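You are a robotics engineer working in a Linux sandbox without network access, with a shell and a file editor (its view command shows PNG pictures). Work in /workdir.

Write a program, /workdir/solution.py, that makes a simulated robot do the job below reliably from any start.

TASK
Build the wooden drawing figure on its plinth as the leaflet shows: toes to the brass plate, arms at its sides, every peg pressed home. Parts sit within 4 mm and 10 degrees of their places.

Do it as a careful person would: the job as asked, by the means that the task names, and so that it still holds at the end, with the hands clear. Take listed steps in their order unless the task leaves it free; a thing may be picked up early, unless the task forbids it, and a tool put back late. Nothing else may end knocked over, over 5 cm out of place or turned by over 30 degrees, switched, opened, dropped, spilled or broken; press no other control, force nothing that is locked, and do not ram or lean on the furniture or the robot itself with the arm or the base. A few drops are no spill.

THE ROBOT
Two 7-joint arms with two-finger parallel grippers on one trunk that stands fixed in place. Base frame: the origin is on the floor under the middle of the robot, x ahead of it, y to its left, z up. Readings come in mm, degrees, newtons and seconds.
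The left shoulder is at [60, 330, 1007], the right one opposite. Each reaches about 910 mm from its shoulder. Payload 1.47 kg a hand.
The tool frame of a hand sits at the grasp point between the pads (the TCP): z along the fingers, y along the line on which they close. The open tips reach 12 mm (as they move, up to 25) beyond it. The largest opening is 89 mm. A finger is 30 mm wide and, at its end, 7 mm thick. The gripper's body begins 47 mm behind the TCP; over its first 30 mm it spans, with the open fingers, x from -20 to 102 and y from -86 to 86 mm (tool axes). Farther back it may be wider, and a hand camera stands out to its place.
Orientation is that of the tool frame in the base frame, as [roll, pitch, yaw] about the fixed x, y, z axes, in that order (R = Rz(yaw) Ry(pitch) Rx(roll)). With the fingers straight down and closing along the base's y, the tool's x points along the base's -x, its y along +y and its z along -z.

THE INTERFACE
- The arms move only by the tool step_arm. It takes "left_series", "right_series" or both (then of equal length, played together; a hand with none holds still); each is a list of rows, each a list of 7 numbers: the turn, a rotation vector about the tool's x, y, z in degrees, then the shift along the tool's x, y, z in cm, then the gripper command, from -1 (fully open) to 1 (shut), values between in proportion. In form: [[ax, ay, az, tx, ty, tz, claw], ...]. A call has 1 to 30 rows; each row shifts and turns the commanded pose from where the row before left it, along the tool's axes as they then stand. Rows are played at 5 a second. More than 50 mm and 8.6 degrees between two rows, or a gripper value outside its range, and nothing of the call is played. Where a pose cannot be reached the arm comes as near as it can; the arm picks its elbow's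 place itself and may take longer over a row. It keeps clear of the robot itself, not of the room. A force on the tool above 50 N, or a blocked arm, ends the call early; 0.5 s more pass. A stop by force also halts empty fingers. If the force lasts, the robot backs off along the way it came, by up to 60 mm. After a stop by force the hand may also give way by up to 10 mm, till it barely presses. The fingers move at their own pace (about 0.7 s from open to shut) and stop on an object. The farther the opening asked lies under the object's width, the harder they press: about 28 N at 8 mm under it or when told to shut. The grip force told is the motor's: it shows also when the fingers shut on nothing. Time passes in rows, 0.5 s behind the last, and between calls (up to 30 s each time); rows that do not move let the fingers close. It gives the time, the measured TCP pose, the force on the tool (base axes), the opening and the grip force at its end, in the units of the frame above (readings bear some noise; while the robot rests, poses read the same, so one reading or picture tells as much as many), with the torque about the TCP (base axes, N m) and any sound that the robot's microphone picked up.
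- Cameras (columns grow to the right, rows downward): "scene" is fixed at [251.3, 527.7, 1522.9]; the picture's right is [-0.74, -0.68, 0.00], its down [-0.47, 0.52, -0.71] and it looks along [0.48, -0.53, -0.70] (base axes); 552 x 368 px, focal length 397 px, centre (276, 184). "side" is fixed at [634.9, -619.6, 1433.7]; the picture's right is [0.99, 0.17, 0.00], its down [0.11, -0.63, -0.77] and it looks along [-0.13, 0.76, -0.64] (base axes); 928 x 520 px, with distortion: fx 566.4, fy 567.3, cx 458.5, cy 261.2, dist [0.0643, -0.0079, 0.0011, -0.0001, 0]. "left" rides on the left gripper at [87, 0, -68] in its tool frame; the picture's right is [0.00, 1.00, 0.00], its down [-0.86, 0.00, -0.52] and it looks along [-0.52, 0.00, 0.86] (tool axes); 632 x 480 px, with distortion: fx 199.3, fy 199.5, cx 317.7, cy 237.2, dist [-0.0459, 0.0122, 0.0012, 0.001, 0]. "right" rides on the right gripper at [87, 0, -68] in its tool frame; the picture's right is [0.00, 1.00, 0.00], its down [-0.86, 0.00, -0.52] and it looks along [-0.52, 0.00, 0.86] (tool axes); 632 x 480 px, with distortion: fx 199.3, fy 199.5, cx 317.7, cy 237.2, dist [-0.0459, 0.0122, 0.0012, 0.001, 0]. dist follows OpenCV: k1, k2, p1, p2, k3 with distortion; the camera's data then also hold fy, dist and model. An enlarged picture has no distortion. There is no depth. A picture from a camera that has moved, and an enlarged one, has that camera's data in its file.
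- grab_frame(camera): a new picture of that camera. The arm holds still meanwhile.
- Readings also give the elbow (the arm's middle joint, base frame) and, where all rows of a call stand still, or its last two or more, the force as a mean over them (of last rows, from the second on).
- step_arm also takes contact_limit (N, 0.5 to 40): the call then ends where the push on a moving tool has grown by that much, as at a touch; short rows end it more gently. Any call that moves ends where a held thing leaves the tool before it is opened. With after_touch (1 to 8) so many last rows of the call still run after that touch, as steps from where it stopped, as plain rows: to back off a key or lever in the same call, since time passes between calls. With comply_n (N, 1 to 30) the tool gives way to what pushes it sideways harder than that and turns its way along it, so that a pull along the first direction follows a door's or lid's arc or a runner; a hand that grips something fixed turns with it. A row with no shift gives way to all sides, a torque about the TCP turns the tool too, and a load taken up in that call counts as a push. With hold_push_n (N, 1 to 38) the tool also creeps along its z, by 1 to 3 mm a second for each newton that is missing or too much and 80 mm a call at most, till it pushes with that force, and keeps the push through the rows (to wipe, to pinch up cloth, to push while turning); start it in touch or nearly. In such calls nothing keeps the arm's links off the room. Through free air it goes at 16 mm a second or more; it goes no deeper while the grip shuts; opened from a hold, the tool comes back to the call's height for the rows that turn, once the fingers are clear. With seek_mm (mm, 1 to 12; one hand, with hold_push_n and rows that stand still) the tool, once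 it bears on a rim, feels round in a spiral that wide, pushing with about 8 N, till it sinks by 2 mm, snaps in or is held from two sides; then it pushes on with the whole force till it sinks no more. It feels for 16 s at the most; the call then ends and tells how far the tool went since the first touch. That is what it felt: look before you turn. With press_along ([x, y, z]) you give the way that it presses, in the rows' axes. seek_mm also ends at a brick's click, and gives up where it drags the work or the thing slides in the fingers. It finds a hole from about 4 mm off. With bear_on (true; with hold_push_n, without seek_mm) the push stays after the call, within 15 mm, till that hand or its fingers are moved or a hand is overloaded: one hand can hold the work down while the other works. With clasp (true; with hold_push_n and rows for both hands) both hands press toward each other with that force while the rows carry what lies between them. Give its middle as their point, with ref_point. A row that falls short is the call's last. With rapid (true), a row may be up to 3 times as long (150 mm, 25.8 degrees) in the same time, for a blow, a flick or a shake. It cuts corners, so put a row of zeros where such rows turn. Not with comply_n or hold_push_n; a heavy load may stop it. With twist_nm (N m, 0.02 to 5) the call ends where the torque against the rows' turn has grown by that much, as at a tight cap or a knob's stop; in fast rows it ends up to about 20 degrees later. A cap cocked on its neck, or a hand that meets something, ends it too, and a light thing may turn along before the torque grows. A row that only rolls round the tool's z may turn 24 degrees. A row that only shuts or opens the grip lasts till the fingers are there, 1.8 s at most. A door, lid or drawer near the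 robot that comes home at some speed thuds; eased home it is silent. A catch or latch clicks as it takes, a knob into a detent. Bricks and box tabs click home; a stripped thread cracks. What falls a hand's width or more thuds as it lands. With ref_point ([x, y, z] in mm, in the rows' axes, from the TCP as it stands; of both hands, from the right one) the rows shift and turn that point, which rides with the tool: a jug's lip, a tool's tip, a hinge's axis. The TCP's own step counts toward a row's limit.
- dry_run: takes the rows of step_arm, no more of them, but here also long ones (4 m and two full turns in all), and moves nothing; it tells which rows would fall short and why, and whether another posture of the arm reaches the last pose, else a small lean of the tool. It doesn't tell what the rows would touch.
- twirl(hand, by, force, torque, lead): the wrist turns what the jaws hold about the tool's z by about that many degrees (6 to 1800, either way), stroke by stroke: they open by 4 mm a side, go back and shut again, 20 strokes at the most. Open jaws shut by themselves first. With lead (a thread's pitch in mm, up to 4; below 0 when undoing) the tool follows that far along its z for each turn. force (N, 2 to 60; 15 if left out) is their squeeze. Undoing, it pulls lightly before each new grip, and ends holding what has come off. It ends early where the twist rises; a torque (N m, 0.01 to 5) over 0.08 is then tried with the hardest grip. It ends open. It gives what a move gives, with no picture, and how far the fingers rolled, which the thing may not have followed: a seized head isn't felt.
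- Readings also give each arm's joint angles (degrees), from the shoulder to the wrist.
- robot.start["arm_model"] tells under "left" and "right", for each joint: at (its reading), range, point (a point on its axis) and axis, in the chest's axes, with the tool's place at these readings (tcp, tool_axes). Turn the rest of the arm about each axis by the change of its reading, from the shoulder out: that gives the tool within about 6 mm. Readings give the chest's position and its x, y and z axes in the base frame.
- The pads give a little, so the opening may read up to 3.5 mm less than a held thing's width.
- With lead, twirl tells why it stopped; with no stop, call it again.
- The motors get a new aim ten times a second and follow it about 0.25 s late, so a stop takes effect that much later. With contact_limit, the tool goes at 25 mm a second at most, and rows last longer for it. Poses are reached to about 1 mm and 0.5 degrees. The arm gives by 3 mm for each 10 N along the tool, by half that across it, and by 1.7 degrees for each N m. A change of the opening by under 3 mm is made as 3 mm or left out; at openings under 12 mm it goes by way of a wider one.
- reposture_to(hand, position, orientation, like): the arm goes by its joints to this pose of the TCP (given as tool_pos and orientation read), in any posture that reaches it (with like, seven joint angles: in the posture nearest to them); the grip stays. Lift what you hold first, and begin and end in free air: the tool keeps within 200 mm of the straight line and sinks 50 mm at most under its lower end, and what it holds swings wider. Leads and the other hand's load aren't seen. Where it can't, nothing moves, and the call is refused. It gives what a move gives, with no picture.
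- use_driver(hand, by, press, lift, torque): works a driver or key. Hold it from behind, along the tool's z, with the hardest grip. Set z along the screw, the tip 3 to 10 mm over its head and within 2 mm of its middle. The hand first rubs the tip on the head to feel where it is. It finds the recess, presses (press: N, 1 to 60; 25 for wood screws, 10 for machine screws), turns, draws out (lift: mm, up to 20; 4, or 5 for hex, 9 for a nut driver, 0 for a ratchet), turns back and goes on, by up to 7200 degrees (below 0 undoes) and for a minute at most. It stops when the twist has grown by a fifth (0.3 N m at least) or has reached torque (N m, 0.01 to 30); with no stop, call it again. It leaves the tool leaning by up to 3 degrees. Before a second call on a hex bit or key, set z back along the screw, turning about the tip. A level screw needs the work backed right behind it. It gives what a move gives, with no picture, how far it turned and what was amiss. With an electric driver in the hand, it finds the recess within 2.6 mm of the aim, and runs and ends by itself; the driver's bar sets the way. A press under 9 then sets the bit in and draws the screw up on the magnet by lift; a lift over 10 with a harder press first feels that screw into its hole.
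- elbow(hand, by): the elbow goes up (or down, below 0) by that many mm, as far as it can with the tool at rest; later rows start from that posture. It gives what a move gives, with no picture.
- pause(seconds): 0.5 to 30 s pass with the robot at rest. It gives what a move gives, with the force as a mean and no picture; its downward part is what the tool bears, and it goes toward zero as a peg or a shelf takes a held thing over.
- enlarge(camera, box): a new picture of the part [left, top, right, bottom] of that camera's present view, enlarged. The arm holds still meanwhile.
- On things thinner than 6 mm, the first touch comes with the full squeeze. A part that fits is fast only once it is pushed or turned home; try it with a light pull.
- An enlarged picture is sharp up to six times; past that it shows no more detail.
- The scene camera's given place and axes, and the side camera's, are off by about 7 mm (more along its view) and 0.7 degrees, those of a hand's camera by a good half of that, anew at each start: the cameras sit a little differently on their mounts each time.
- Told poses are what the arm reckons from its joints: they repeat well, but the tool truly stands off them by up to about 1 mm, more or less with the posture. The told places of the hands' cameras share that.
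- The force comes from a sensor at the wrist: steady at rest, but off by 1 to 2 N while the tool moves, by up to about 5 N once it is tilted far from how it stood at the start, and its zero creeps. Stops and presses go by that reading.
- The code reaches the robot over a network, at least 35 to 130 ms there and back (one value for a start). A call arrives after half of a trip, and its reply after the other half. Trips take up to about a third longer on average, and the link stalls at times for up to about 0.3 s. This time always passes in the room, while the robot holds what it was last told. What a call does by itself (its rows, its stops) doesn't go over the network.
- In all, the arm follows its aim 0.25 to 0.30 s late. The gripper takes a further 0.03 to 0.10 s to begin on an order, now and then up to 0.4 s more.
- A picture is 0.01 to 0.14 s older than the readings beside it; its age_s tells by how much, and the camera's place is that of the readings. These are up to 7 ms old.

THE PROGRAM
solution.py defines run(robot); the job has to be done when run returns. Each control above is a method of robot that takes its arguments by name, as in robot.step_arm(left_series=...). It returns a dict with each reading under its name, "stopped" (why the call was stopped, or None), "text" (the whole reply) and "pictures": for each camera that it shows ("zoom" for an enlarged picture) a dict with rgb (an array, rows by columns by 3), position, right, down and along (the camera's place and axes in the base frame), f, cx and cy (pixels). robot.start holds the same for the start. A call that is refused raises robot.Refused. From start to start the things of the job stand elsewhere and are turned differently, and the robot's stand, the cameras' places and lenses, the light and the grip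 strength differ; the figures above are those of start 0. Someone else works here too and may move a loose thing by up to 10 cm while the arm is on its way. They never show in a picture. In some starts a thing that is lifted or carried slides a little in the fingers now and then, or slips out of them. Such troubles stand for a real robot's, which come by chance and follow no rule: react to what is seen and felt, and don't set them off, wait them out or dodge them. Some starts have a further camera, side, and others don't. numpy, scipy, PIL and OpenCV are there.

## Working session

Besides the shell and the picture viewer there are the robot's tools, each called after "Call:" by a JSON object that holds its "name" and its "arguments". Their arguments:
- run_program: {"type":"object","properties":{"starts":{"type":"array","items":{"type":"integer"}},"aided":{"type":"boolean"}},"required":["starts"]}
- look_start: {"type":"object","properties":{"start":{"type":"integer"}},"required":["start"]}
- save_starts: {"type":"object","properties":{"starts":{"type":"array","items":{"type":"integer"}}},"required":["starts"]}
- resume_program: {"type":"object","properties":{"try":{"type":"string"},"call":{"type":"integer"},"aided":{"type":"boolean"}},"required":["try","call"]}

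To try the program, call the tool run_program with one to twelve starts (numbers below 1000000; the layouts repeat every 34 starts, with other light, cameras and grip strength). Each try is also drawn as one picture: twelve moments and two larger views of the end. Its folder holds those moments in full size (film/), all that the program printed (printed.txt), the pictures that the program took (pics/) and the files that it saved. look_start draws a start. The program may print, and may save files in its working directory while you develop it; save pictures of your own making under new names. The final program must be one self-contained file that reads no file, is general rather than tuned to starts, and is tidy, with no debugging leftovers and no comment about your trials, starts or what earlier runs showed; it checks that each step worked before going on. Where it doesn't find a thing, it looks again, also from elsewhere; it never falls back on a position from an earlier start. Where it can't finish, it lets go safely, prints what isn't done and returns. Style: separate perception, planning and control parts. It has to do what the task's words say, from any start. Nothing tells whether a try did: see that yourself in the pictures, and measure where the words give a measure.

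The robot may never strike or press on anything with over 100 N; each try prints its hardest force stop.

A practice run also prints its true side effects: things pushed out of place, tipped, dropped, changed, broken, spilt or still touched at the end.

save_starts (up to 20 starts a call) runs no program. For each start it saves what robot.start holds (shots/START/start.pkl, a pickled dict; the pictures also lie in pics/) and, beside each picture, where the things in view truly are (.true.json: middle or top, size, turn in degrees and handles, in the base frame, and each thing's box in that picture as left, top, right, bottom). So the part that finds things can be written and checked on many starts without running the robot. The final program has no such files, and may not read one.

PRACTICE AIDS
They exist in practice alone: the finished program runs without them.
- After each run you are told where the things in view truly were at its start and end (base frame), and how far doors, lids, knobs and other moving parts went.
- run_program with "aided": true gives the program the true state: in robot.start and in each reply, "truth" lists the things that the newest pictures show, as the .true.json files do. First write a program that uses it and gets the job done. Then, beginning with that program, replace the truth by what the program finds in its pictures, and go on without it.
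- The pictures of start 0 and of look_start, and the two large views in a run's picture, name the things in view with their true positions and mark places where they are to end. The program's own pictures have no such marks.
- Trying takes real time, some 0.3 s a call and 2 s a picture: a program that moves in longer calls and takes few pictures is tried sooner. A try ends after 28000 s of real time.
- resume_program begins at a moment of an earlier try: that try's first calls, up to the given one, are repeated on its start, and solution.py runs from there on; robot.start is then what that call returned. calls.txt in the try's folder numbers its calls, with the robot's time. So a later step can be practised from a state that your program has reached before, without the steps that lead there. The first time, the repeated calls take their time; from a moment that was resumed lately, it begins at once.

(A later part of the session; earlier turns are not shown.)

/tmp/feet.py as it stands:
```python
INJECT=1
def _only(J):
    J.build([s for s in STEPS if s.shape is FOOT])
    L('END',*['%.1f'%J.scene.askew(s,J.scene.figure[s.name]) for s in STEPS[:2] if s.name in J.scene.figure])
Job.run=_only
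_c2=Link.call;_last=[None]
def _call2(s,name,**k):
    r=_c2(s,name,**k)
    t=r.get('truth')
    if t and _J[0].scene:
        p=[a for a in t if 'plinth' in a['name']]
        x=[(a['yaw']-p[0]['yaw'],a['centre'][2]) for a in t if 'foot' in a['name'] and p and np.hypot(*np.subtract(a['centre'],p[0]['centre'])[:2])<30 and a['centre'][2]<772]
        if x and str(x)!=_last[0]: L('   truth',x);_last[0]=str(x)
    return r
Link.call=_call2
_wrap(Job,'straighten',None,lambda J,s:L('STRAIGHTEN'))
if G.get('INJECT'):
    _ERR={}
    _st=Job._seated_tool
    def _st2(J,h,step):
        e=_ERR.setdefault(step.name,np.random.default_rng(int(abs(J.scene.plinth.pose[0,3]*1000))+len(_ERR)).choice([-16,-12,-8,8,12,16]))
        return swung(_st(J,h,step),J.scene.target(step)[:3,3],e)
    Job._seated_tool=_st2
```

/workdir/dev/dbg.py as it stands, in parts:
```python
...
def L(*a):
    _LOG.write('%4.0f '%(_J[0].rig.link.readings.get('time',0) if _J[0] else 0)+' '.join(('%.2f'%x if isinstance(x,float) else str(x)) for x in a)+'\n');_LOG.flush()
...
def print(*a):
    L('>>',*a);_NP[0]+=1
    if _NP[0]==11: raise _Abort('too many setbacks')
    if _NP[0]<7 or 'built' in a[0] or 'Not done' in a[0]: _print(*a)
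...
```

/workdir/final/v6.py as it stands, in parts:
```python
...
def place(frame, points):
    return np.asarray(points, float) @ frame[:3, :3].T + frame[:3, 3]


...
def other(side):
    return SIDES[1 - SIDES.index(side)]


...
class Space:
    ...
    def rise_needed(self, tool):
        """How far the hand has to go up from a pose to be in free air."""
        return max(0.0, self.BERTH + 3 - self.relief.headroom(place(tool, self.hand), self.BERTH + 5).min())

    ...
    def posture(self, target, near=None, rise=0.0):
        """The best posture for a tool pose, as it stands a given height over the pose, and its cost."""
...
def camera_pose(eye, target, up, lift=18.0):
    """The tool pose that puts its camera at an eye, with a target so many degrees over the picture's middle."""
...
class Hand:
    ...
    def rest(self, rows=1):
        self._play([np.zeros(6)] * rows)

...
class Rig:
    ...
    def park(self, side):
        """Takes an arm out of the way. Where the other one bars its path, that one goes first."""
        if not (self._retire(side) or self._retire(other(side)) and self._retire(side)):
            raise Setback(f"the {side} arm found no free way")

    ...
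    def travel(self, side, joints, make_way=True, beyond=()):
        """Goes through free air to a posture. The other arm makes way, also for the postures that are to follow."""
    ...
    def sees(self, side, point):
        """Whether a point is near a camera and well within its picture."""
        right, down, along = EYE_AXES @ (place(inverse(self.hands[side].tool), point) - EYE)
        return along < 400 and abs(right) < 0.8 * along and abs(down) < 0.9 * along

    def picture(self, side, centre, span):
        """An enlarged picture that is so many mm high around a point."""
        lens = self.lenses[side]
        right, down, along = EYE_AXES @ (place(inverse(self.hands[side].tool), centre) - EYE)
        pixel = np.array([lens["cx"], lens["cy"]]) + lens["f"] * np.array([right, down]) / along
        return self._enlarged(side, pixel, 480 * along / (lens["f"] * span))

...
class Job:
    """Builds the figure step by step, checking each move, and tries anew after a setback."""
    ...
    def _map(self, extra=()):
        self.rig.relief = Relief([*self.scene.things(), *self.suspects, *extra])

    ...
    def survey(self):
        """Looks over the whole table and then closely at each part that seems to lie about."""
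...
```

```bash
cd /workdir; cat src/*kit*.py; ls start0/pics; ls runs | tail -20
```

```text
# The parts have their origin where the peg leaves the wood, and z upward as they stand in the figure.
def peg(at=(0, 0)):
    return turned([(-PEG, 1.8), (1.15 - PEG, 3.0), (0, 3.0)], at, (True, False))


def hole(z, at=(0, 0), chamfer=0.9):
    return oval(3.15, 3.15, 16), at, z - chamfer


def sphere(radius, middle, bottom=None, top=None):
    limits = [np.arcsin((z - middle) / radius) if z is not None else end for z, end in ((bottom, -1.45), (top, 1.45))]
    return [(middle + radius * np.sin(a), radius * np.cos(a)) for a in np.linspace(*limits, 9)]


def limb(name, levels, ball_radius, ball_middle, height):
    return Shape(name, [turned(levels, ends=(True, False)),
                        turned(sphere(ball_radius, ball_middle, levels[-1][0], height), ends=(False, True)), peg()],
                 [hole(height)], symmetry=0)


def flattened(levels, ratio):
    return turned([(z, radius, radius * ratio) for z, radius in levels])


TOE = np.array([(4.6, -30.4), (6.6, -27.7), (9.0, -16.8), (7.4, -4.5)])
FOOT = Shape("foot", [
    turned([(0, 7.2), (2, 8.6), (9, 8.15), (11.1, 6.2)], ends=(True, False)),
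    turned(sphere(8.05, 16.9, 11.1, 22), ends=(False, True)),
    rounded(np.concatenate([TOE, TOE[::-1] * [-1, 1]]), 0.4, 8.65, 0.8), peg()], [hole(22)])
SHIN = limb("shin", [(0, 5.3), (1.3, 6.3), (36.9, 9.8), (47, 9.1), (50.5, 6.9)], 9.55, 56.9, 64)
THIGH = limb("thigh", [(0, 7.05), (2.3, 9.3), (39.2, 13.1), (48, 12.3), (50.6, 8.9)], 11.55, 58, 66)
PELVIS = Shape("pelvis", [flattened([(0, 23), (2.9, 27.8), (14, 27.3), (30.3, 21.6), (34, 18.4)], 0.635),
                          peg((16, 0)), peg((-16, 0))], [hole(34)], symmetry=2)
WAIST = Shape("waist ball", [turned(sphere(14.05, 10, 0, 20)), peg()], [hole(20)], symmetry=0)
CHEST = Shape("chest", [flattened([(0, 15.2), (3, 18.6), (42, 27.6), (51, 27.3), (54, 25.1)], 0.607)],
              [hole(54), hole(54, (18, 0)), hole(54, (-18, 0))], symmetry=2)
NECK = Shape("neck", [turned([(0, 6.05), (2, 7.5), (12, 7.0), (15, 6.4)]), peg()], [hole(15)], symmetry=0)
HEAD = Shape("head", [turned([(0, 6), (5, 10), (10, 12), (15, 13.2), (22, 14), (28, 13), (33, 9.5), (36, 5), (37.3, 0.5)]),
                      peg()], symmetry=0)
SHOULDER = (20, 0)  # where an arm's ball and limb lie, beside its peg
ARM = Shape("arm", [
    turned(sphere(9.8, 1.2), SHOULDER),
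    rounded(rectangle(11.9, 6.7) + (5.3, 0), 0, 8.3, 2.2),
    turned([(-59.7, 6.1), (-23.4, 8.2), (-6, 6.7)], SHOULDER, (False, False)),
    turned([(-108, 4.7), (-76.6, 7.0), (-59.7, 6.6)], SHOULDER, (False, False)),
    turned([(-135, 2.2, 4.2), (-121.6, 3.9, 7.7), (-108, 2.0, 4.8)], SHOULDER, (True, False)), peg()])

# The plinth, the boards and the leaflet have their origin on the table. The brass plate lies toward -y.
PLINTH_TOP, BOARD_TOP, RACK_TOP, RACK = 18.0, 17.0, 163.0, (0, 66.2)
LEG_PLACES = [(FOOT, 40, -48.5), (FOOT, -40, -48.5), (SHIN, -40, 0), (SHIN, 40, 55), (THIGH, -40, 55), (THIGH, 40, 0)]
TRUNK_PLACES = [(WAIST, -55, -58), (NECK, 0, -58), (HEAD, 55, -58), (PELVIS, -40, 0), (CHEST, 45, 0)]
PLINTH = Shape("plinth", [rounded(rectangle(60.2, 50.2), 1, PLINTH_TOP, 1), block(61.2, 51.1, 0, 3)],
               [hole(PLINTH_TOP, (16, 0), 0.6), hole(PLINTH_TOP, (-16, 0), 0.6),
                (rectangle(22.4, 5.7), (0, -42.7), PLINTH_TOP + 0.3)], spacing=2.5)
LEG_BOARD = Shape("leg board", [block(85.1, 85.1, 0, BOARD_TOP - 0.3)], [hole(BOARD_TOP, at, 0.3) for _, *at in LEG_PLACES],
                  spacing=4)
ARM_RACK = Shape("rack", [block(6.8, 7.8, BOARD_TOP, RACK_TOP - 13, RACK), block(26.2, 8.5, RACK_TOP - 13, RACK_TOP, RACK),
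                          block(31, 6.7, 76, 84.5, RACK)], spacing=4)
TRUNK_BOARD = Shape("trunk board", LEG_BOARD.pieces + ARM_RACK.pieces,
                    [hole(BOARD_TOP, at, 0.3) for shape, *at in TRUNK_PLACES if shape is not PELVIS], spacing=4)
LEAFLET = Shape("leaflet", [Piece([(0, rectangle(210.5, 96)), (265, rectangle(210.5, 2) + (0, 55))])], spacing=8)
BASES = (PLINTH, LEG_BOARD, TRUNK_BOARD)


def seat(x, y, z, degrees=0):
    return pose(turn(Z, degrees), (x, y, z))


def rolled(shape, frame, degrees):
    """The pose of a part after a turn about its round body: an arm's limb, else its peg."""
    return frame @ swung(np.eye(4), np.r_[SHOULDER, 0] * (shape is ARM), degrees)


# Where the parts come, on the two boards.
PACKING = ([(shape, LEG_BOARD, seat(x, y, BOARD_TOP)) for shape, x, y in LEG_PLACES]
           + [(shape, TRUNK_BOARD, seat(x, y, BOARD_TOP)) for shape, x, y in TRUNK_PLACES]
           + [(ARM, TRUNK_BOARD, seat(x, RACK[1], RACK_TOP, degrees)) for x, degrees in ((18, 0), (-18, 180))])


@dataclass(eq=False)
class Step:
    """One place of the figure."""
    name: str
    shape: Shape
    seat: np.ndarray  # the part's pose on the plinth
    bearers: tuple  # the places that it is pressed into


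# In the order of the leaflet.
STEPS = [
    Step("left foot", FOOT, seat(16, 0, 18), ("plinth",)),
    Step("right foot", FOOT, seat(-16, 0, 18), ("plinth",)),
    Step("left shin", SHIN, seat(16, 0, 40), ("left foot",)),
    Step("right shin", SHIN, seat(-16, 0, 40), ("right foot",)),
    Step("left thigh", THIGH, seat(16, 0, 104), ("left shin",)),
    Step("right thigh", THIGH, seat(-16, 0, 104), ("right shin",)),
    Step("pelvis", PELVIS, seat(0, 0, 170), ("left thigh", "right thigh")),
    Step("waist ball", WAIST, seat(0, 0, 204), ("pelvis",)),
    Step("chest", CHEST, seat(0, 0, 224), ("waist ball",)),
    Step("neck", NECK, seat(0, 0, 278), ("chest",)),
    Step("left arm", ARM, seat(18, 0, 278), ("chest",)),
    Step("right arm", ARM, seat(-18, 0, 278, 180), ("chest",)),
    Step("head", HEAD, seat(0, 0, 293), ("neck",))]
000_left.json
000_left.png
000_right.json
000_right.png
000_scene.json
000_scene.png
000_side.json
000_side.png
062_start3002
062_start3004
062_start3006
062_start3008
062_start3011
062_start3033
063_start4011
063_start4012
063_start4013
063_start4014
063_start4015
063_start4016
063_start4017
063_start4018
063_start4019
063_start4020
063_start4021
063_start4022
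064_start3020
065_start3020
```

View /workdir/start0/pics/000_side.png

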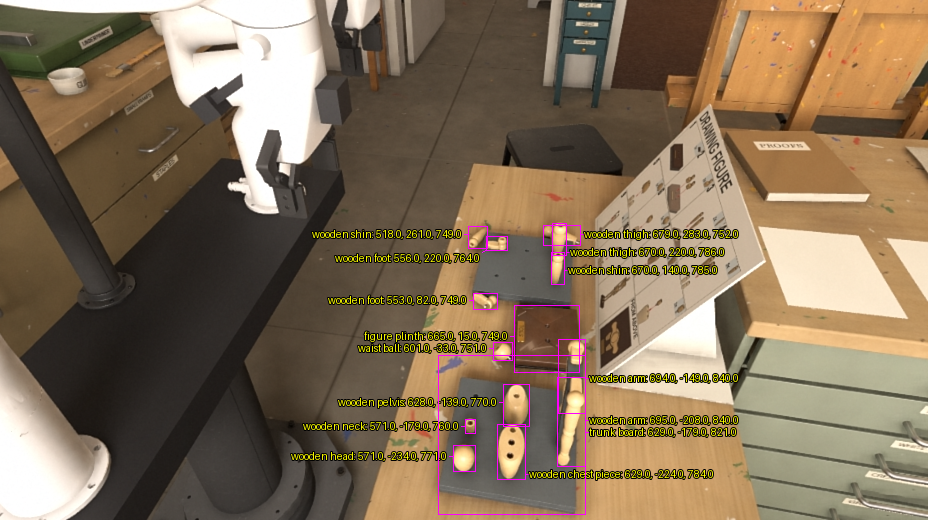

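```bash
cd /workdir; ls dev; ls pics | head -30; cat dev/mk.sh; cat dev/feet.py; cat dev/e11.py; cat src/30_robot.py src/80_hand.py
```

```text
base.py
c1.py
c2.py
c3.py
c5.py
c6.py
c7.py
c8.py
c9.py
calib.py
ctl0.py
data.py
dbg.py
e1.py
e10.py
e11.py
e2.py
e3.py
e4.py
e5.py
e6.py
e7.py
e8.py
e9.py
ed.py
fake.py
feet.py
fitc.py
g1.py
h5.py
kin.py
kin0.py
lg.sh
lib.py
load.py
ly.py
lying.pkl
m1.py
m2.py
m3.py
mk.sh
mont.py
ov.py
p1.py
p2.py
p3.py
p4.py
p5.py
p6.py
p7.py
pp.py
q1.py
q2.py
q3.py
q4.py
q5.py
q6.py
q7.py
r1.py
r2.py
r3.py
r4.py
rect.py
res2.py
s10.py
s11.py
s12.py
s13.py
s14.py
s9.py
sb.sh
scenes.pkl
seq.py
stub.py
summ.py
t1.py
t2.py
t3.py
t4.py
t5.py
t6.py
truth.py
x1.py
x2.py
x3.py
x4.py
x5.py
x6.py
x7.py
x8.py
x9.py
y1.py
y2.py
a.png
b.png
m0.png
m1.png
t.png
#!/bin/bash
cd /workdir; cat src/*.py dev/dbg.py $1 > solution.py; python3 -c "import ast;ast.parse(open('solution.py').read())" && python3 -m pyflakes solution.py 2>/dev/null | head
def _only(J):
    J.build([s for s in STEPS if s.shape is FOOT])
    L('END',*['%.1f'%J.scene.askew(s,J.scene.figure[s.name]) for s in STEPS[:2] if s.name in J.scene.figure])
Job.run=_only
_c2=Link.call;_last=[None]
def _call2(s,name,**k):
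    r=_c2(s,name,**k)
    t=r.get('truth')
    if t and _J[0].scene:
        p=[a for a in t if 'plinth' in a['name']]
        x=[(a['yaw']-p[0]['yaw'],a['centre'][2]) for a in t if 'foot' in a['name'] and p and np.hypot(*np.subtract(a['centre'],p[0]['centre'])[:2])<30 and a['centre'][2]<772]
        if x and str(x)!=_last[0]: L('   truth',x);_last[0]=str(x)
    return r
Link.call=_call2
_wrap(Job,'straighten',None,lambda J,s:L('STRAIGHTEN'))
if G.get('INJECT'):
    _ERR={}
    _st=Job._seated_tool
    def _st2(J,h,step):
        e=_ERR.setdefault(step.name,np.random.default_rng(int(abs(J.scene.plinth.pose[0,3]*1000))+len(_ERR)).choice([-16,-12,-8,8,12,16]))
        return swung(_st(J,h,step),J.scene.target(step)[:3,3],e)
    Job._seated_tool=_st2
def run(robot):
    b=Ctl(robot)
    go(b,'right',pose(toolR(180),[380,-400,1100]),False)
    def say(*nms):
        L=robot.grab_frame(camera='side')['truth']+robot.grab_frame(camera='scene')['truth']
        print('   ',{(t['name'][-6:],*t['centre'],t['yaw'],t['tilt']) for t in L if any(n in t['name'] for n in nms)})
    def turn(h,deg):
        b.upd(robot.step_arm(**{h+'_series':[[0,0,-deg/15,0,0,0,b.claw[h]]]*15}));b.C[h][:3,:3]=rot('z',deg)@b.C[h][:3,:3]
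    def pick(h,src,up,wd,gy):
        R=toolR(gy,0);G=pose(R,np.array(src)+[0,0,up+tipz(wd)]);A=G.copy();A[2,3]=980
        assert go(b,h,A,False);b.grip(h,wd+12);b.cmd(h,G,20);b.grip(h,0);U=G.copy();U[2,3]+=14;b.cmd(h,U,3);b.cmd(h,A,15)
        assert b.last[h+'_opening']>5
        return up+tipz(wd)
    def put(h,dst,hz,deg,fmax,verbose,want=1):
        A=b.C[h].copy();A[:2,3]=dst[:2];b.cmd(h,A,20);turn(h,deg)
        D=b.C[h].copy();D[2,3]=dst[2]+hz
        s=b.press(h,D,10,fmax,dst,verbose,want)
    def up(h,w=None):
        if w: b.grip(h,w)
        A=b.C[h].copy();A[2,3]+=14;b.cmd(h,A,3);A[2,3]=980;b.cmd(h,A,20)
    P=np.array([609.,-38,758]);Rp=rot('z',-165)
    for src,sd in(([665.,220,757],1),([605.,143,757],-1)):
        hz=pick('left',src,33,25,176);put('left',P+Rp@[16*sd,0,0],hz,19,16,False);up('left',34)
    say('thigh','plinth')
    go(b,'left',pose(toolR(180),[380,400,1100]),False)
    h='right'
    hz=pick(h,[625.,-173,757],4,55,184)
    put(h,P+[0,0,66],hz,-79,18,True,2);say('pelvis','thigh');up(h);say('pelvis','thigh')
    put(h,P+[0,0,66],hz,-180,18,True,2);say('pelvis','thigh');up(h);say('pelvis','thigh')


FULL_OPENING = 88.8
EYE = np.array([87.0, 0.0, -68.0])  # a hand camera's place in the tool frame
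EYE_AXES = np.array([[0, 1, 0], [-0.8556, 0, -0.5176], [-0.5176, 0, 0.8556]])  # its right, down and along


def fingertip(opening):
    """How far the fingers reach beyond the TCP; they swing on parallel links."""
    return np.sqrt(55 ** 2 - (opening / 2 - 8.5) ** 2) - 29.7


def finger_plates(opening):
    """The two pads and the plates behind them, as a shape to match in a picture."""
    tip, pieces = fingertip(opening), []
    for half_x, half_y, y, start, end in ((14.65, 1, 1.1, -38, -1.45), (16, 2.45, 4.55, -20, -0.2)):
        levels = [(tip + z, rectangle(half_x - less, half_y)) for z, less in ((start, 0), (end - 2.2, 0), (end, 1.8))]
        pieces += [Piece(levels, (0, sign * (opening / 2 + y)), (False, True)) for sign in (1, -1)]
    return Shape("fingers", pieces)


class Gripper:
    """The shape of a hand at one opening, in the tool frame."""

    def __init__(self, opening):
        pad, tip = opening / 2, fingertip(opening)
        corner = [np.interp(opening, (0, 20, 40, 60, FULL_OPENING), values)
                  for values in ((53, 61, 69, 77, 86), (-39, -42, -48, -55, -67))]
        plate = [(x, y, z) for x, z in ((15.5, tip - 38), (15.5, tip - 2), (13.5, tip)) for y in (pad, pad + 7)]
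        backing = list(itertools.product([8], (pad + 7, pad + 13.5), (tip - 45, tip - 9)))
        inner = [(15, y + dy, z + dz) for y, z in ((pad + 11.5, tip - 45), (20, -75)) for dy, dz in oval(8, 8, 8)]
        outer = [(7, *point) for point in ((pad + 13.5, tip - 33), corner, (corner[0], corner[1] - 14), (35, -90))]
        self.fingers = [Hull(np.concatenate([np.array(points) * [1, sign, 1], np.array(points) * [-1, sign, 1]]))
                        for points in (plate, backing, inner, outer) for sign in (1, -1)]
        self.hulls = self.fingers + self.palm()
        self.middle, self.radius = np.array([15.0, 0, -85]), 135
        self.points = np.concatenate([hull.skin(4 if n < 4 else 7) for n, hull in enumerate(self.fingers)]
                                     + [self.palm_points()])
        self.coarse = self.points[np.unique(np.round(self.points / 22), axis=0, return_index=True)[1]]

    @staticmethod
    @functools.cache
    def palm():
        body = [(x, y, z) for xs, z in (((-20, 30), -47), ((-37, 37), -150)) for x in xs for y in (-52, 52)]
        strut = [(x + d, y, z + d) for x, z in ((36, -120), (92, -90)) for d in (-7, 7) for y in (-8, 8)]
        return [Hull(body), Hull.box((-56, -30), (-25, 25), (-121, -80)), Hull(strut + [(30, 0, -128)]),
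                Hull([(92 + dx, y, -82 + dz) for dx, dz in oval(21, 21, 8) for y in (-16, 16)]),
                Hull([(*point, z) for point in oval(42, 42, 10) for z in (-150, -200)])]

    @classmethod
    @functools.cache
    def palm_points(cls):
        return np.concatenate([hull.skin(10) for hull in cls.palm()])

    @classmethod
    def at(cls, opening):
        return cls._made(int(round(min(max(opening, 0), FULL_OPENING - 1))))

    @classmethod
    @functools.cache
    def _made(cls, opening):
        return cls(opening)


def about(axis, angles):
    """Rotations about the y (1) or z (2) axis by an array of angles in radians."""
    i, j = (axis + 1) % 3, (axis + 2) % 3
    result = np.zeros(np.shape(angles) + (3, 3))
    result[..., axis, axis] = 1
    result[..., i, i] = result[..., j, j] = np.cos(angles)
    result[..., j, i] = np.sin(angles)
    result[..., i, j] = -result[..., j, i]
    return result


class Linkage:
    """The kinematics of one arm."""

    UPPER, FORE, HAND = np.array([[52.5, 0, 293], [-77.5, 0, 342.5], [-76, 0, 246.8]])
    FLIP = np.diag([-1.0, -1, 1])
    LIMITS = np.array([(-175, 175), (-116, 118), (-175, 175), (-3, 181), (-175, 175), (-95, 178), (-175, 175)], float)
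    SOFTNESS = np.array([0.7, 0.9, 1.25, 1.15, 1.0, 1.4, 1.4]) * 1e-6  # of the joints, in radians for each N mm
    RADII = np.array([75, 80, 70, 65, 75, 65, 55, 55, 68, 52, 48, 58, 52, 30, 42, 42, 24])  # of the balls that wrap it
    HAND_BALLS = np.array([(0, 0, -175), (0, 0, -115), (0, 0, -60), EYE + (3, 0, -14), (0, 48, -45), (0, -48, -45),
                           (0, 0, 0)])

    def __init__(self, side):
        self.shoulder = np.array([60.0, 330 if side == "left" else -330, 1007])
        self.signs = np.array([-1, 1, -1, 1, -1, 1, -1] if side == "left" else [1] * 7)

    def links(self, joints):
        """The rotations after joints 3, 4, 6 and 7, and the places of elbow, wrist and TCP."""
        a = np.moveaxis(np.radians(joints) * self.signs, -1, 0)
        upper = about(2, a[0]) @ about(1, a[1]) @ about(2, a[2])
        fore = upper @ about(1, a[3])
        hand = fore @ about(2, a[4]) @ about(1, a[5])
        elbow = self.shoulder + upper @ self.UPPER
        wrist = elbow + fore @ self.FORE
        return upper, fore, hand, hand @ about(2, a[6]) @ self.FLIP, elbow, wrist, wrist + hand @ self.HAND

    def tool(self, joints):
        links = self.links(joints)
        return pose(links[3], links[6])

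    def balls(self, joints):
        """The middles of the balls that wrap the arm, for an array of postures."""
        upper, fore, hand, tool, elbow, wrist, tcp = self.links(joints)
        base = np.zeros_like(elbow) + self.shoulder
        arm = [base - 140 * Z, base, base + upper @ [0, 0, 110], base + upper @ [15, 0, 200], elbow,
               elbow + fore @ [-70, 0, 80], elbow + fore @ [-77.5, 0, 170], elbow + fore @ [-77.5, 0, 255], wrist,
               wrist + hand @ [-76, 0, 5]]
        return np.concatenate([np.stack(arm, -2), tcp[..., None, :] + self.HAND_BALLS @ np.swapaxes(tool, -1, -2)], -2)

    def postures(self, target, margin=12.0, step=3.0):
        """Joint angles that reach a tool pose: one for each step of the last joint and each branch."""
        last = np.radians(np.arange(self.LIMITS[6, 0] + margin, self.LIMITS[6, 1] - margin, step))
        hand = target[:3, :3] @ self.FLIP @ about(2, -last)
        line = target[:3, 3] - hand @ self.HAND - self.shoulder
        upper, fore, span = np.linalg.norm(self.UPPER), np.linalg.norm(self.FORE), np.linalg.norm(line, axis=1)
        cosine = (span ** 2 - upper ** 2 - fore ** 2) / (2 * upper * fore)
        bend = np.arccos(np.clip(cosine, -1, 1)) + np.arctan2(*self.UPPER[::2]) - np.arctan2(*self.FORE[::2])
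        line, local = unit(line), unit(about(1, -bend) @ self.UPPER + self.FORE)
        along = np.sum(line * hand[:, :, 1], axis=1)
        across = hand[:, :, 1] - along[:, None] * line
        share = -local[:, 2] * along / (np.linalg.norm(across, axis=1) * np.abs(local[:, 0]) + 1e-9)
        keep = np.tile(np.nonzero((np.abs(cosine) < 1) & (np.abs(share) < 1))[0], 2)
        last, hand, bend, line, local, across, share = (v[keep] for v in (last, hand, bend, line, local, across, share))
        sign = np.repeat([1, -1], len(keep) // 2)
        out = share[:, None] * unit(across) + (sign * np.sqrt(1 - share ** 2))[:, None] * np.cross(line, unit(across))
        z = local[:, 2:] * line + np.abs(local[:, :1]) * out
        x = local[:, :1] * line - np.sign(local[:, :1]) * local[:, 2:] * out
        forearm = np.stack([x, np.cross(z, x), z], -1)
        arm, wrist = forearm @ about(1, -bend), np.swapaxes(forearm, 1, 2) @ hand
        roll, pitch = np.arctan2(-wrist[:, 0, 1], wrist[:, 1, 1]), np.arctan2(-wrist[:, 2, 0], wrist[:, 2, 2])
        joints = np.concatenate([np.stack([
            np.arctan2(flip * arm[:, 1, 2], flip * arm[:, 0, 2]), flip * np.arccos(np.clip(arm[:, 2, 2], -1, 1)),
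            np.arctan2(flip * arm[:, 2, 1], -flip * arm[:, 2, 0]), bend, roll, pitch, last], 1) for flip in (1, -1)])
        joints = np.degrees(joints) * self.signs
        return joints[self.slack(joints) > margin]

    def slack(self, joints):
        """How far the joint that is nearest to one of its ends is from it."""
        return np.minimum(joints - self.LIMITS[:, 0], self.LIMITS[:, 1] - joints).min(-1)

    def jacobian(self, joints):
        *_, tool, _, _, tcp = self.links(joints + np.vstack([np.zeros(7), np.eye(7) * 0.01]))
        return np.c_[tcp[1:] - tcp[0], to_rotvec(tool[1:] @ tool[0].T)].T / np.radians(0.01)

    def follow(self, joints, target):
        """The posture that results when the tool is led straight to a pose nearby; None where it can't follow."""
        scale = np.array([1, 1, 1, 200, 200, 200])
        for _ in range(40):
            now = self.tool(joints)
            error = np.r_[target[:3, 3] - now[:3, 3], to_rotvec(target[:3, :3] @ now[:3, :3].T)] * scale
            size = np.linalg.norm(error)
            if size < 0.2:
                return joints
            jacobian = self.jacobian(joints) * scale[:, None]
            step = jacobian.T @ np.linalg.solve(jacobian @ jacobian.T + 100 * np.eye(6), error * min(1, 30 / size))
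            joints = joints + np.degrees(step)
            if self.slack(joints) < 6:
                break
        return None

    def give(self, joints, force, at):
        """The shift and the rotation vector by which the tool gives way to a force that acts at a point."""
        tool, jacobian = self.tool(joints), self.jacobian(joints)
        moment = np.cross(at - tool[:3, 3], force)
        motion = jacobian @ (self.SOFTNESS * (jacobian.T @ np.r_[force, moment]))
        lengthwise = tool[:3, 2] * (tool[:3, 2] @ force)
        return motion[:3] + 0.32 * lengthwise + 0.18 * (force - lengthwise), motion[3:] + 2.6e-5 * moment


LINKAGES = {side: Linkage(side) for side in SIDES}


# ======================================================================================================================
# CONTROL
# ======================================================================================================================

class Setback(Exception):
    """A step did not go as planned; the job looks again and tries anew."""


class Refusal(Setback):
    """The robot refused a call, and nothing moved."""


class Link:
    """The calls to the robot, with the newest readings and a count of the snaps heard."""

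    def __init__(self, robot):
        self.robot = robot
        self.readings = dict(robot.start)
        self.snaps = 0

    def call(self, name, **arguments):
        try:
            reply = getattr(self.robot, name)(**arguments)
        except self.robot.Refused as refused:
            raise Refusal(f"{name} was refused: {refused}") from refused
        self.readings.update(reply)
        self.snaps += sum(line.count("snap") for line in reply["text"].splitlines() if line.startswith("heard"))
        return reply


class Hand:
    """One arm with its gripper. Rows are relative, so the pose last commanded is kept here."""

    STAGE = np.array([20, 18, 22, 20, 28, 20, 35])  # the most that each joint turns in one call

    def __init__(self, link, side):
        self.link, self.side, self.linkage = link, side, LINKAGES[side]
        self.aim = self.tool
        self.claw = 1 - 2 * min(self.opening / FULL_OPENING, 1)
        self.shape = None  # of the part in the fingers
        self.hold = None  # how it is held

    def _reading(self, name):
        return np.array(self.link.readings[f"{self.side}_{name}"], float)

    @property
    def tool(self):
        roll, pitch, yaw = self._reading("orientation")
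        return pose(turn(Z, yaw) @ turn(Y, pitch) @ turn(X, roll), self._reading("tool_pos"))

    @property
    def eye(self):
        return place(self.tool, EYE)

    @property
    def joints(self):
        return self._reading("joint angles")

    @property
    def opening(self):
        return float(self._reading("opening"))

    @property
    def force(self):
        return self._reading("ft_force")

    @property
    def part(self):
        """The part in the fingers, where it is now."""
        return Thing(self.shape, self.tool @ inverse(self.hold.tool))

    def holds(self, width):
        return width - 5 < self.opening < width + 2.5

    def _play(self, rows, **options):
        """Plays rows, and tells whether all of them were played in full."""
        for first in range(0, len(rows), 30):
            series = [[float(value) for value in (*row, self.claw)] for row in rows[first:first + 30]]
            reply = self.link.call("step_arm", **{f"{self.side}_series": series}, **options)
            if reply["stopped"] or "out of reach" in reply["text"]:
                return False
        return True

    def rest(self, rows=1):
        self._play([np.zeros(6)] * rows)

    def grip(self, opening):
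        self.claw = float(np.clip(1 - 2 * opening / FULL_OPENING, -1, 1))
        self.rest()

    def _rows(self, target, step):
        start = self.aim
        spin, shift = to_rotvec(start[:3, :3].T @ target[:3, :3]), target[:3, 3] - start[:3, 3]
        count = int(max(np.linalg.norm(shift) / step, np.degrees(np.linalg.norm(spin)) / 4)) + 1
        return [np.r_[np.degrees(spin), (start[:3, :3] @ from_rotvec(spin * n / count)).T @ shift / 10] / count
                for n in range(count)] + [np.zeros(6)]

    def glide(self, target, step=25.0, **options):
        """Moves the aim on a straight line, by at most so many mm a row. Gives the reason if the arm was stopped.

        Where a row falls short, the move is taken up again from where the tool stands."""
        for _ in range(3):
            if self._play(self._rows(target, step), **options):
                self.aim = target
                return None
            stopped = self.link.readings["stopped"]
            self.rest(2)
            self.aim = self.tool
            if stopped:
                return stopped
        if apart(self.tool, target)[0] > 6:
            raise Setback(f"the {self.side} hand can't reach so far")
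        return None

    def move(self, target, step=25.0, **options):
        """Goes straight to a pose through free air, and checks that it got there."""
        stopped = self.glide(target, step, **options)
        distance, angle = apart(self.tool, target)
        if stopped or distance > 6 or angle > 2.5:
            self.aim = self.tool
            raise Setback(f"the {self.side} hand was held up: {stopped or 'out of reach'}")

    def creep(self, target, limit=4.0, step=4.0):
        """Goes slowly toward a pose, allowing for the way the arm stands off its aim, and stops at a touch."""
        way = target[:3, 3] - self.tool[:3, 3]
        for goal in [shifted(target, -30 * unit(way))] * bool(np.linalg.norm(way) > 60) + [target]:
            offset = np.clip(self.aim[:3, 3] - self.tool[:3, 3], -3, 3)
            stopped = self.glide(shifted(goal, offset), step, contact_limit=limit)
            if stopped:
                return stopped
        return None

    def press(self, at, unloaded, limit, deepest):
        """Pushes straight down on a point, harder and harder till a snap is heard. Gives the force that it came to.

        The arm gives under the load, so its aim is set ahead by that much and the tool stays over the point."""
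        path, snaps, lever = self.tool, self.link.snaps, at - self.tool[:3, 3]
        for _ in range(24):
            force = self.force - unloaded
            if self.link.snaps > snaps or force[2] > limit or self.tool[2, 3] < deepest:
                break
            touching = force[2] > 1.2
            path[:3, 3] = np.r_[path[:2, 3] + 0.15 * force[:2] * touching, self.tool[2, 3] - 1.6 * (not touching)]
            shift, spin = self.linkage.give(self.joints, (force[2] + 3) * touching * Z, self.tool[:3, 3] + lever)
            if self.glide(pose(from_rotvec(-spin) @ path[:3, :3], path[:3, 3] - shift)):
                break
        path[2, 3] = self.tool[2, 3]
        self.glide(path, 4)
        return force[2]

    def swing(self, joints):
        """Goes to a posture on a straight line in joint space, and tells whether the arm kept to that line.

        The stages are short, so that the robot has no cause to choose another way."""
        start = self.joints
        count = int(np.abs((joints - start) / self.STAGE).max()) + 1
        for stage in np.linspace(start, joints, count + 1)[1:]:
            try:
                self._reposture(stage)
            except Refusal:
                self.move(self.linkage.tool(stage))
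            if np.linalg.norm(self.linkage.balls(self.joints) - self.linkage.balls(stage), axis=1).max() > 30:
                return False
        return True

    def _reposture(self, joints):
        target = self.linkage.tool(joints)
        r = target[:3, :3]
        pitch = np.arctan2(-r[2, 0], np.hypot(r[0, 0], r[1, 0]))
        angles = np.degrees([np.arctan2(r[2, 1], r[2, 2]), pitch, np.arctan2(r[1, 0], r[0, 0])])
        stopped = self.link.call("reposture_to", hand=self.side, position=target[:3, 3].tolist(),
                                 orientation=angles.tolist(), like=joints.tolist())["stopped"]
        self.aim = target
        if stopped or apart(self.tool, target)[0] > 7:
            self.rest(2)
            self.aim = self.tool
            raise Setback(f"the {self.side} arm was held up: {stopped or 'it fell short'}")
```

```bash
cd /workdir; cat dev/dbg.py; cat src/85_rig.py; ls runs | head -40; python3 -c "
from PIL import Image
import glob
for f in glob.glob('pics/*'): print(f, Image.open(f).size)"
```

```text
# ---------------- debugging (not part of the final program)
import pickle,time,traceback,os
np.set_printoptions(precision=1,suppress=True,linewidth=200)
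_LOG=open('log.txt','w');_T0=time.time();_J=[None];_N=[0];_VIEWS=[];_LASTV=[None]
def L(*a):
    _LOG.write('%4.0f '%(_J[0].rig.link.readings.get('time',0) if _J[0] else 0)+' '.join(('%.2f'%x if isinstance(x,float) else str(x)) for x in a)+'\n');_LOG.flush()
_print=print
_NP=[0]
class _Abort(Exception): pass
def print(*a):
    L('>>',*a);_NP[0]+=1
    if _NP[0]==11: raise _Abort('too many setbacks')
    if _NP[0]<7 or 'built' in a[0] or 'Not done' in a[0]: _print(*a)
def _overlay(v,things,others,tag):
    im=v.rgb.copy()
    for t in things:
        try: tr=Trace(t,v,list(things)+list(others),250)
        except Exception: continue
        if len(tr)==0: continue
        for p,q in zip(v.project(place(t.pose,tr.points)),tr.matches(.6)): cv2.circle(im,(int(p[0]*16),int(p[1]*16)),14,(0,255,0) if q>.5 else (255,0,80),-1,cv2.LINE_AA,4)
    cv2.putText(im,'%d %s'%(v.n,tag),(5,25),0,.8,(0,255,255),2);os.makedirs('ov',exist_ok=True);cv2.imwrite('ov/%03d.jpg'%v.n,im[...,::-1])
_vi=View.__init__
def _vinit(s,picture,mount,grippers):
    _vi(s,picture,mount,grippers);s.rgb=picture['rgb'];s.n=_N[0];_N[0]+=1;_LASTV[0]=s
    d=dict(picture);d['rgb']=cv2.imencode('.jpg',d['rgb'],[1,97])[1];J=_J[0]
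    d.update(n=s.n,cam=[k for k,m in J.rig.mounts.items() if m is mount][0],tools={k:h.tool for k,h in J.hands.items()},openings={k:h.opening for k,h in J.hands.items()},truth=J.rig.link.readings.get('truth'));_VIEWS.append(d)
View.__init__=_vinit
def _dump(sc): return None if sc is None else dict(things=[(t.shape.name,t.pose.copy(),t.base is not None) for t in sc.things()],figure=list(sc.figure))
_EV=[]
def _wrap(owner,name,after=None,before=None):
    f=getattr(owner,name) if not isinstance(owner,dict) else owner[name]
    def g(*a,**k):
        pre=before(*a,**k) if before else None;t=time.process_time();r=f(*a,**k)
        if after:
            try: after(r,pre,time.process_time()-t,*a,**k)
            except Exception: L('dbg',traceback.format_exc())
        return r
    if isinstance(owner,dict): owner[name]=g
    else: setattr(owner,name,g)
G=globals()
def _d(a,b):
    return (b[:3,3]-a[:3,3]).round(1),np.degrees(to_rotvec(b[:3,:3]@a[:3,:3].T)).round(1)
_wrap(G,'recheck',lambda r,p,t,part,views,o:(L('recheck',part.shape.name,r,*_d(p,part.pose),'v',views[0].n),len(views)<3 and _overlay(views[0],[part],o,'recheck %.2f'%r)),lambda part,*a:part.pose.copy())
def _a_held(r,p,t,part,tool,views,o,lm=()):
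    r=r or 0.;L('held',part.shape.name,r,*_d(inverse(tool)@p,inverse(tool)@part.pose),'v',[v.n for v in views],'cpu %.0f'%t);_EV.append(('held',part.shape.name,p,part.pose.copy(),tool,[v.n for v in views],_dump(_J[0].scene)))
    for v in views: _overlay(v,[part],o,'held %.2f'%r)
_wrap(G,'fit_held',_a_held,lambda part,*a:part.pose.copy())
def _a_fig(r,p,t,sc,views,carried=()):
    top=list(sc.figure.values())[-2:];o=sc.things()+list(carried)
    L('figure',_d(p,top[-1].pose)[0],*['%.2f'%agreement(x,views,o,.6) for x in top+list(carried)],'dev',_d(sc.plinth.pose@top[-1].seat if top[-1].seat is not None else p,top[-1].pose)[0],'v',[v.n for v in views],'eyes',[(round(float(np.degrees(np.arctan2(d[1],d[0])))),round(90-float(angle_between(d,Z)))) for d in [v.eye-place(top[-1].pose,top[-1].shape.height*Z) for v in views]])
    for v in views: _overlay(v,list(sc.figure.values())+list(carried),sc.things(list(sc.figure.values())),'figure')
_wrap(G,'fit_figure',_a_fig,lambda sc,*a:list(sc.figure.values())[-1].pose.copy())
def _a_pick(r,p,t,P,parts,f):
    part,s,mv=r
    if part is None: return L('plan NONE')
    L('PLAN',part.shape.name,'lean %.0f'%lean(part.pose),part.middle.round(),s.side,'MOVE' if mv else 'direct' if (s.side,s.grip) in P.placings else 'HANDOVER','cost',float(s.cost+s.grip.cost),'w',float(s.grip.width),'open',float(s.opening),'tilt %.0f'%angle_between(s.tool[:3,2],-Z),'cpu %.0f'%t)
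_wrap(Planner,'pick',_a_pick,lambda P,*a:_EV.append(('plan',P.shape.name,_dump(P.scene))))
_wrap(Planner,'placing',lambda r,p,t,P,side,g:g is _J[0].hands[side].hold and L('placing',r and (r.side,round(float(r.cost),1),r.tool[:3,2].round(1))))
def _a_match(r,p,t,shape,centre,views,known,*a,**k):
    if len(views)<4 and r[1] is not None:
        L('  match',shape.name,r[0],centre.round(),r[1].middle.round(),'lean %.0f'%lean(r[1].pose),[v.n for v in views])
        if r[0]>getattr(views[0],'best',0):
            views[0].best=r[0]
            for v in views: _overlay(v,[r[1]],known,'%s %.2f'%(shape.name,r[0]))
_wrap(G,'match_near',_a_match)
_wrap(Job,'survey',lambda r,p,t,J:(L('surveyed cpu %.0f missing'%t,[s.name for s in J.scene.missing()],'plinth',J.scene.plinth.pose[:2,3],'%.1f'%heading(J.scene.plinth.pose),'leaflet',J.scene.leaflet.pose[:2,3].round(),'%.0f'%heading(J.scene.leaflet.pose)),_EV.append(('survey',p,_N[0],_dump(J.scene)))),lambda J:_N[0])
_wrap(Hand,'creep',lambda r,p,t,h,T,*a:L('creep',h.side,(h.tool-T)[:3,3],'F',h.force-p,'STOP' if r else ''),lambda h,*a:h.force)
_wrap(Hand,'grip',lambda r,p,t,h,o:o==0 and L('shut',h.side,h.opening))
_wrap(Job,'hand_over',lambda r,p,t,*a:L('handed',r.side),lambda J,g,m:L('HANDOVER',m.frame[:3,3].round(),'w',float(m.grip.width),'gap',float(Handover.gaps(g.hold,Handover.extents(m.grip,-1)[None])[0])))
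_wrap(Job,'lay_down',None,lambda J,h,*a:L('LAY',*a))
def _a_check(r,p,t,J,step):
    part=J.scene.figure[step.name];L('check',step.name,'dz %.1f yaw %.1f'%(r,J.scene.askew(step,part)),'v',_N[0]-1,'%.2f'%agreement(part,[_LASTV[0]],J.scene.things(),.6),'cam',_LASTV[0].correction[:3,3]);_overlay(_LASTV[0],list(J.scene.figure.values()),J.scene.things(),'check')
_wrap(Job,'check',_a_check)
def _a_seat(r,p,t,part,views,o,lm):
    L('seated',part.shape.name,r,*_d(p,part.pose),'v',[v.n for v in views])
    for v in views: _overlay(v,[part]+lm,o,'seated %.2f'%r)
_wrap(G,'fit_seated',_a_seat,lambda part,*a:part.pose.copy())
_SEAT=[None]
_wrap(Job,'_hover',lambda r,*a:_SEAT.__setitem__(0,r[:3,3]))
def _state(J,step):
    name='state_%04d.pkl'%J.rig.link.readings['time'];pickle.dump(dict(scene=_dump(J.scene),pressed=J.pressed,mounts={k:m.correction for k,m in J.rig.mounts.items()},lenses=J.rig.lenses),open(name,'wb'));L('STATE',name,'%.1f'%J.rig.link.readings['time'],step.name)
_wrap(Job,'advance',lambda r,p,t,J,step:step.name in J.pressed and L('DONE',step.name),_state)
_hp=Hand.press
def _press(h,at,unloaded,limit,deepest):
    g=h.glide;tr=[];z0=h.tool[:3,3]
    def gl(*a,**k):
        n=h.link.snaps;r=g(*a,**k);f=h.force-unloaded;tr.append('%.1f:%.0f%s%s'%(h.tool[2,3]-deepest,f[2],'(%.0f,%.0f)'%(f[0],f[1]) if np.hypot(*f[:2])>1.5 and limit<15 else '','*'*(h.link.snaps-n)));tr_l.append(np.hypot(*f[:2]));return r
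    tr_l=[];h.glide=gl
    try: r=_hp(h,at,unloaded,limit,deepest)
    finally: del h.glide
    L('press','%.0f'%r,*tr,'lat %.1f'%max(tr_l),'off',(h.tool[:3,3]-(_SEAT[0] if limit<30 else z0))[:2]);return r
Hand.press=_press
_lc=Link.call;_REP=[]
def _call(s,name,**k):
    H=_J[0].hands;rec=name=='reposture_to' and [s.readings['time'],k['hand'],H[k['hand']].joints,np.array(k['like']),H[other(k['hand'])].joints,H[k['hand']].shape is not None,None]
    if rec: _REP.append(rec)
    try: r=_lc(s,name,**k)
    except Exception as e:
        H=_J[0].hands;L('   REFUSED',name,e,k.get('hand'),np.array(k.get('like',0)),H['left'].joints,H['right'].joints,'gap %.0f'%gaps(LINKAGES['left'].balls(H['left'].joints),Linkage.RADII,LINKAGES['right'].balls(H['right'].joints),Linkage.RADII).min());raise
    if rec:
        rec[-1]=q=H[k['hand']].joints;K=LINKAGES[k['hand']]
        if np.linalg.norm(K.balls(q)-K.balls(rec[3]),axis=1).max()>30: L('   POSTURE OFF',k['hand'],q-rec[3],'from',rec[2],'like',rec[3],'gap %.0f'%gaps(K.balls(np.linspace(rec[2],rec[3],9)),Linkage.RADII,LINKAGES[other(k['hand'])].balls(rec[4]),Linkage.RADII).min())
    x=[l for l in r['text'].splitlines() if l.startswith('heard')]
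    if x or (r.get('stopped') and 'contact_limit' not in k): L('   !',name,*x,r.get('stopped') or '')
    return r
Link.call=_call
def run(robot):
    S=G.get('RESUME') and pickle.load(open('/workdir/runs/'+RESUME,'rb'))
    if S: robot.start['pictures']=S['lenses']
    J=_J[0]=Job(robot)
    if S:
        BY={s.name:s for s in [x.shape for x in STEPS]+[*BASES,LEAFLET]};sd=S['scene'];T=[Thing(BY[n],p.copy()) for n,p,_ in sd['things']];k=len(sd['figure']);sc=Scene(T[0],T[k:k+2],T[-1])
        for name,t in zip(sd['figure'][1:],T[1:k]): t.base=T[0];t.seat=[s for s in STEPS if s.name==name][0].seat;sc.figure[name]=t
        sc.loose=T[k+2:-1]
        for t,(_,_,seated) in zip(sc.loose,sd['things'][k+2:-1]):
            if seated: t.base=min(sc.boards,key=lambda b:np.linalg.norm(b.middle-t.middle));t.seat=inverse(t.base.pose)@t.pose
        J.scene,J.pressed,J.lost,J.surveys=sc,set(S['pressed']),False,1
        for s in SIDES: J.rig.mounts[s].correction=S['mounts'][s]
    try: J.run()
    except _Abort: _print('ABORT')
    except Exception: L(traceback.format_exc());_print(traceback.format_exc()[-700:])
    finally:
        pickle.dump(dict(views=_VIEWS,events=_EV,rep=_REP,mounts={k:m.correction for k,m in J.rig.mounts.items()}),open('dump.pkl','wb'));L('real %.0f cpu %.0f'%(time.time()-_T0,time.process_time()))


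class Rig:
    """Both arms with their cameras: travels through free air and takes pictures."""

    # For the left camera, and mirrored for the right one: the eye, what it looks at, and which way is up.
    TOUR = np.array([((400, 70, 1060), (630, 200, 750), Z), ((670, 60, 1085), (620, 70, 750), -Y),
                     ((640, 320, 1085), (615, 260, 750), X), ((430, 420, 1060), (620, 170, 750), Z)])
    MIRRORS = {"left": np.array([1, 1, 1]), "right": np.array([1, -1, 1])}

    def __init__(self, robot):
        self.link = Link(robot)
        self.hands = {side: Hand(self.link, side) for side in SIDES}
        self.mounts = {side: Mount() for side in SIDES}
        self.lenses = {side: {key: robot.start["pictures"][side][key] for key in ("f", "cx", "cy")} for side in SIDES}
        self.relief = Relief(UNSEEN)
        self.random = np.random.default_rng(0)

    def space(self, side, alone=False):
        hand, partner = self.hands[side], self.hands[other(side)]
        load = place(inverse(hand.hold.tool), hand.shape.skin[::12]) if hand.shape else None
        return Space(side, self.relief, None if alone else partner.joints, hand.opening, load)

    def withdraw(self, side):
        """Lifts a hand into free air: straight up, or as steeply as the arm's reach allows."""
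        hand = self.hands[side]
        for _ in range(3):
            rise = self.space(side).rise_needed(hand.aim)
            if rise < 1:
                break
            inward = unit((hand.linkage.shoulder - hand.aim[:3, 3]) * (1, 1, 0))
            targets = [shifted(hand.aim, rise * (Z + slant * inward)) for slant in (0, 0.2, 0.5, 1, 2)]
            hand.move(next((target for target in targets if hand.linkage.follow(hand.joints, target) is not None), targets[0]))

    def park(self, side):
        """Takes an arm out of the way. Where the other one bars its path, that one goes first."""
        if not (self._retire(side) or self._retire(other(side)) and self._retire(side)):
            raise Setback(f"the {side} arm found no free way")

    def _retire(self, side):
        parked = pose(DOWN @ turn(Y, 20), self.MIRRORS[side] * (350, 380, 1100))
        if apart(self.hands[side].tool, parked)[0] < 10:
            return True
        self.withdraw(side)
        joints, _ = self.space(side, alone=True).posture(parked)
        return joints is not None and self._go(side, joints)

    def travel(self, side, joints, make_way=True, beyond=()):
        """Goes through free air to a posture. The other arm makes way, also for the postures that are to follow."""
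        if joints is None:
            raise Setback(f"the {side} arm has no posture for its next place")
        hand = self.hands[side]
        self.withdraw(side)
        way = np.vstack([np.linspace(hand.joints, joints, 30)[1:], *beyond])
        if make_way and not self.space(side).arm_clear(way).all():
            self.park(other(side))
        if not self._go(side, joints):
            raise Setback(f"the {side} arm found no free way")

    def _go(self, side, joints):
        """Follows a free way to a posture, and plans anew where the arm strays from it. Tells whether it got there."""
        hand = self.hands[side]
        for _ in range(4):
            route = self.space(side).route(hand.joints, joints, self.random)
            if route is None or all(hand.swing(posture) for posture in route):
                return route is not None
        return False

    def come_over(self, side, tool, least=0.0):
        """Brings a hand into free air straight over a pose, in a posture from which it can go down to it."""
        hand, space = self.hands[side], self.space(side, alone=True)
        rise = max(space.rise_needed(tool), least)
        joints, _ = space.posture(tool, hand.joints, rise)
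        if joints is None:
            joints, _ = space.posture(tool, None, rise)
        below = None if joints is None else hand.linkage.follow(joints, tool)
        self.travel(side, joints, beyond=[] if below is None else [below])

    def observe(self, side, probes, covers, elevations, other_eyes=()):
        """Takes a camera to where it sees some points well. Tells whether there is such a place."""
        hand, partner, space = self.hands[side], self.hands[other(side)], self.space(side)
        space.gap += 10
        covers = covers + [Thing(Gripper.at(partner.opening), partner.tool)]
        self.withdraw(side)
        for joints in itertools.islice(viewpoints(space, hand.joints, probes, covers, elevations, other_eyes), 6):
            if self._go(side, joints):
                hand.rest()
                return True
        return False

    def sees(self, side, point):
        """Whether a point is near a camera and well within its picture."""
        right, down, along = EYE_AXES @ (place(inverse(self.hands[side].tool), point) - EYE)
        return along < 400 and abs(right) < 0.8 * along and abs(down) < 0.9 * along

    def picture(self, side, centre, span):
        """An enlarged picture that is so many mm high around a point."""
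        lens = self.lenses[side]
        right, down, along = EYE_AXES @ (place(inverse(self.hands[side].tool), centre) - EYE)
        pixel = np.array([lens["cx"], lens["cy"]]) + lens["f"] * np.array([right, down]) / along
        return self._enlarged(side, pixel, 480 * along / (lens["f"] * span))

    def _enlarged(self, side, pixel, zoom):
        size = np.array([632, 480])
        half = size / 2 / np.clip(zoom, 1.2, 6)
        pixel = np.clip(pixel, half, size - half)
        reply = self.link.call("enlarge", camera=side, box=np.r_[pixel - half, pixel + half].tolist())
        grippers = [Thing(Gripper.at(hand.opening), hand.tool) for hand in self.hands.values()]
        return View(reply["pictures"]["zoom"], self.mounts[side], grippers)

    def fingers(self, side):
        """A hand's fingers and a view of them, which shows how the camera sits, though hardly how far off."""
        hand = self.hands[side]
        hand.grip(40)
        view = self._enlarged(side, (self.lenses[side]["cx"], 300), 3)
        plates = Thing(finger_plates(hand.opening), hand.tool)
        return Tie(plates, hand.tool, (0.3, 0.3, 3, 0.1, 0.1, 0.1), axes=turn_onto(Z, 20 * Z - EYE)), view

    def tour(self, side, spread):
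        """A camera's views of the table, from places that stray from the usual ones by about a spread."""
        self.park(other(side))
        views, hand, space = [], self.hands[side], self.space(side)
        for eye, target, up in self.TOUR * self.MIRRORS[side]:
            eye = eye + spread * self.random.uniform(-1, 1, 3)
            for drawn in (0, 0.15, 0.3, 0.45):
                tool = camera_pose(eye + drawn * (space.linkage.shoulder - eye) * (1, 1, 0), target, up)
                tool = camera_pose(place(tool, EYE) + 1.3 * space.rise_needed(tool) * Z, target, up)
                joints = None if space.rise_needed(tool) else space.posture(tool, hand.joints)[0]
                if joints is not None:
                    self.travel(side, joints)
                    hand.rest()
                    views.append(self._enlarged(side, (self.lenses[side]["cx"], 172), 1.9))
                    break
        return views
003_start0
004_start11
005_start11
006_start14
007_start14
008_start14
009_start14
010_start48
011_start14
012_start48
013_start48
014_start48
015_start116
015_start82
016_start116
016_start82
017_start150
018_start150
019_start150
020_start0
021_start1
022_start34
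022_start35
022_start36
022_start37
022_start38
022_start39
022_start40
022_start41
022_start42
022_start43
023_start14
024_start14
025_start14
026_start14
027_start14
028_start14
029_start14
030_start14
031_start15
pics/t.png (1896, 1436)
pics/m0.png (1760, 1172)
pics/a.png (1460, 940)
pics/m1.png (1760, 1465)
pics/b.png (1535, 935)
```

```bash
cd /workdir; cat > dev/leaf.py <<'EOF'
def _only(J):
    J.survey();J._map();rig=J.rig;lf=J.scene.leaflet
    L('leaflet',lf.pose)
    k=0
    for side,x in (('left',-90),('right',90)):
        rig.park(other(side))
        hand,space=J.hands[side],rig.space(side)
        tgt=place(lf.pose,(x,-20,130))
        for back,up in ((200,200),(230,240),(260,260)):
            eye=place(lf.pose,(x,-20-back,130+up))
            tool=camera_pose(eye,tgt,Z)
            joints=None if space.rise_needed(tool) else space.posture(tool,hand.joints)[0]
            if joints is None: continue
            rig.travel(side,joints);hand.rest()
            for xx in (-150,-50,50,150):
                for zz in (70,190):
                    c=place(lf.pose,(xx,-96+149*zz/265,zz))
                    if rig.sees(side,c):
                        v=rig.picture(side,c,150);cv2.imwrite('leaf_%s_%d_%d.png'%(side,xx,zz),v.rgb[...,::-1])
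            break
Job.run=_only
EOF
dev/mk.sh dev/leaf.py
```

```text
(no output)
```

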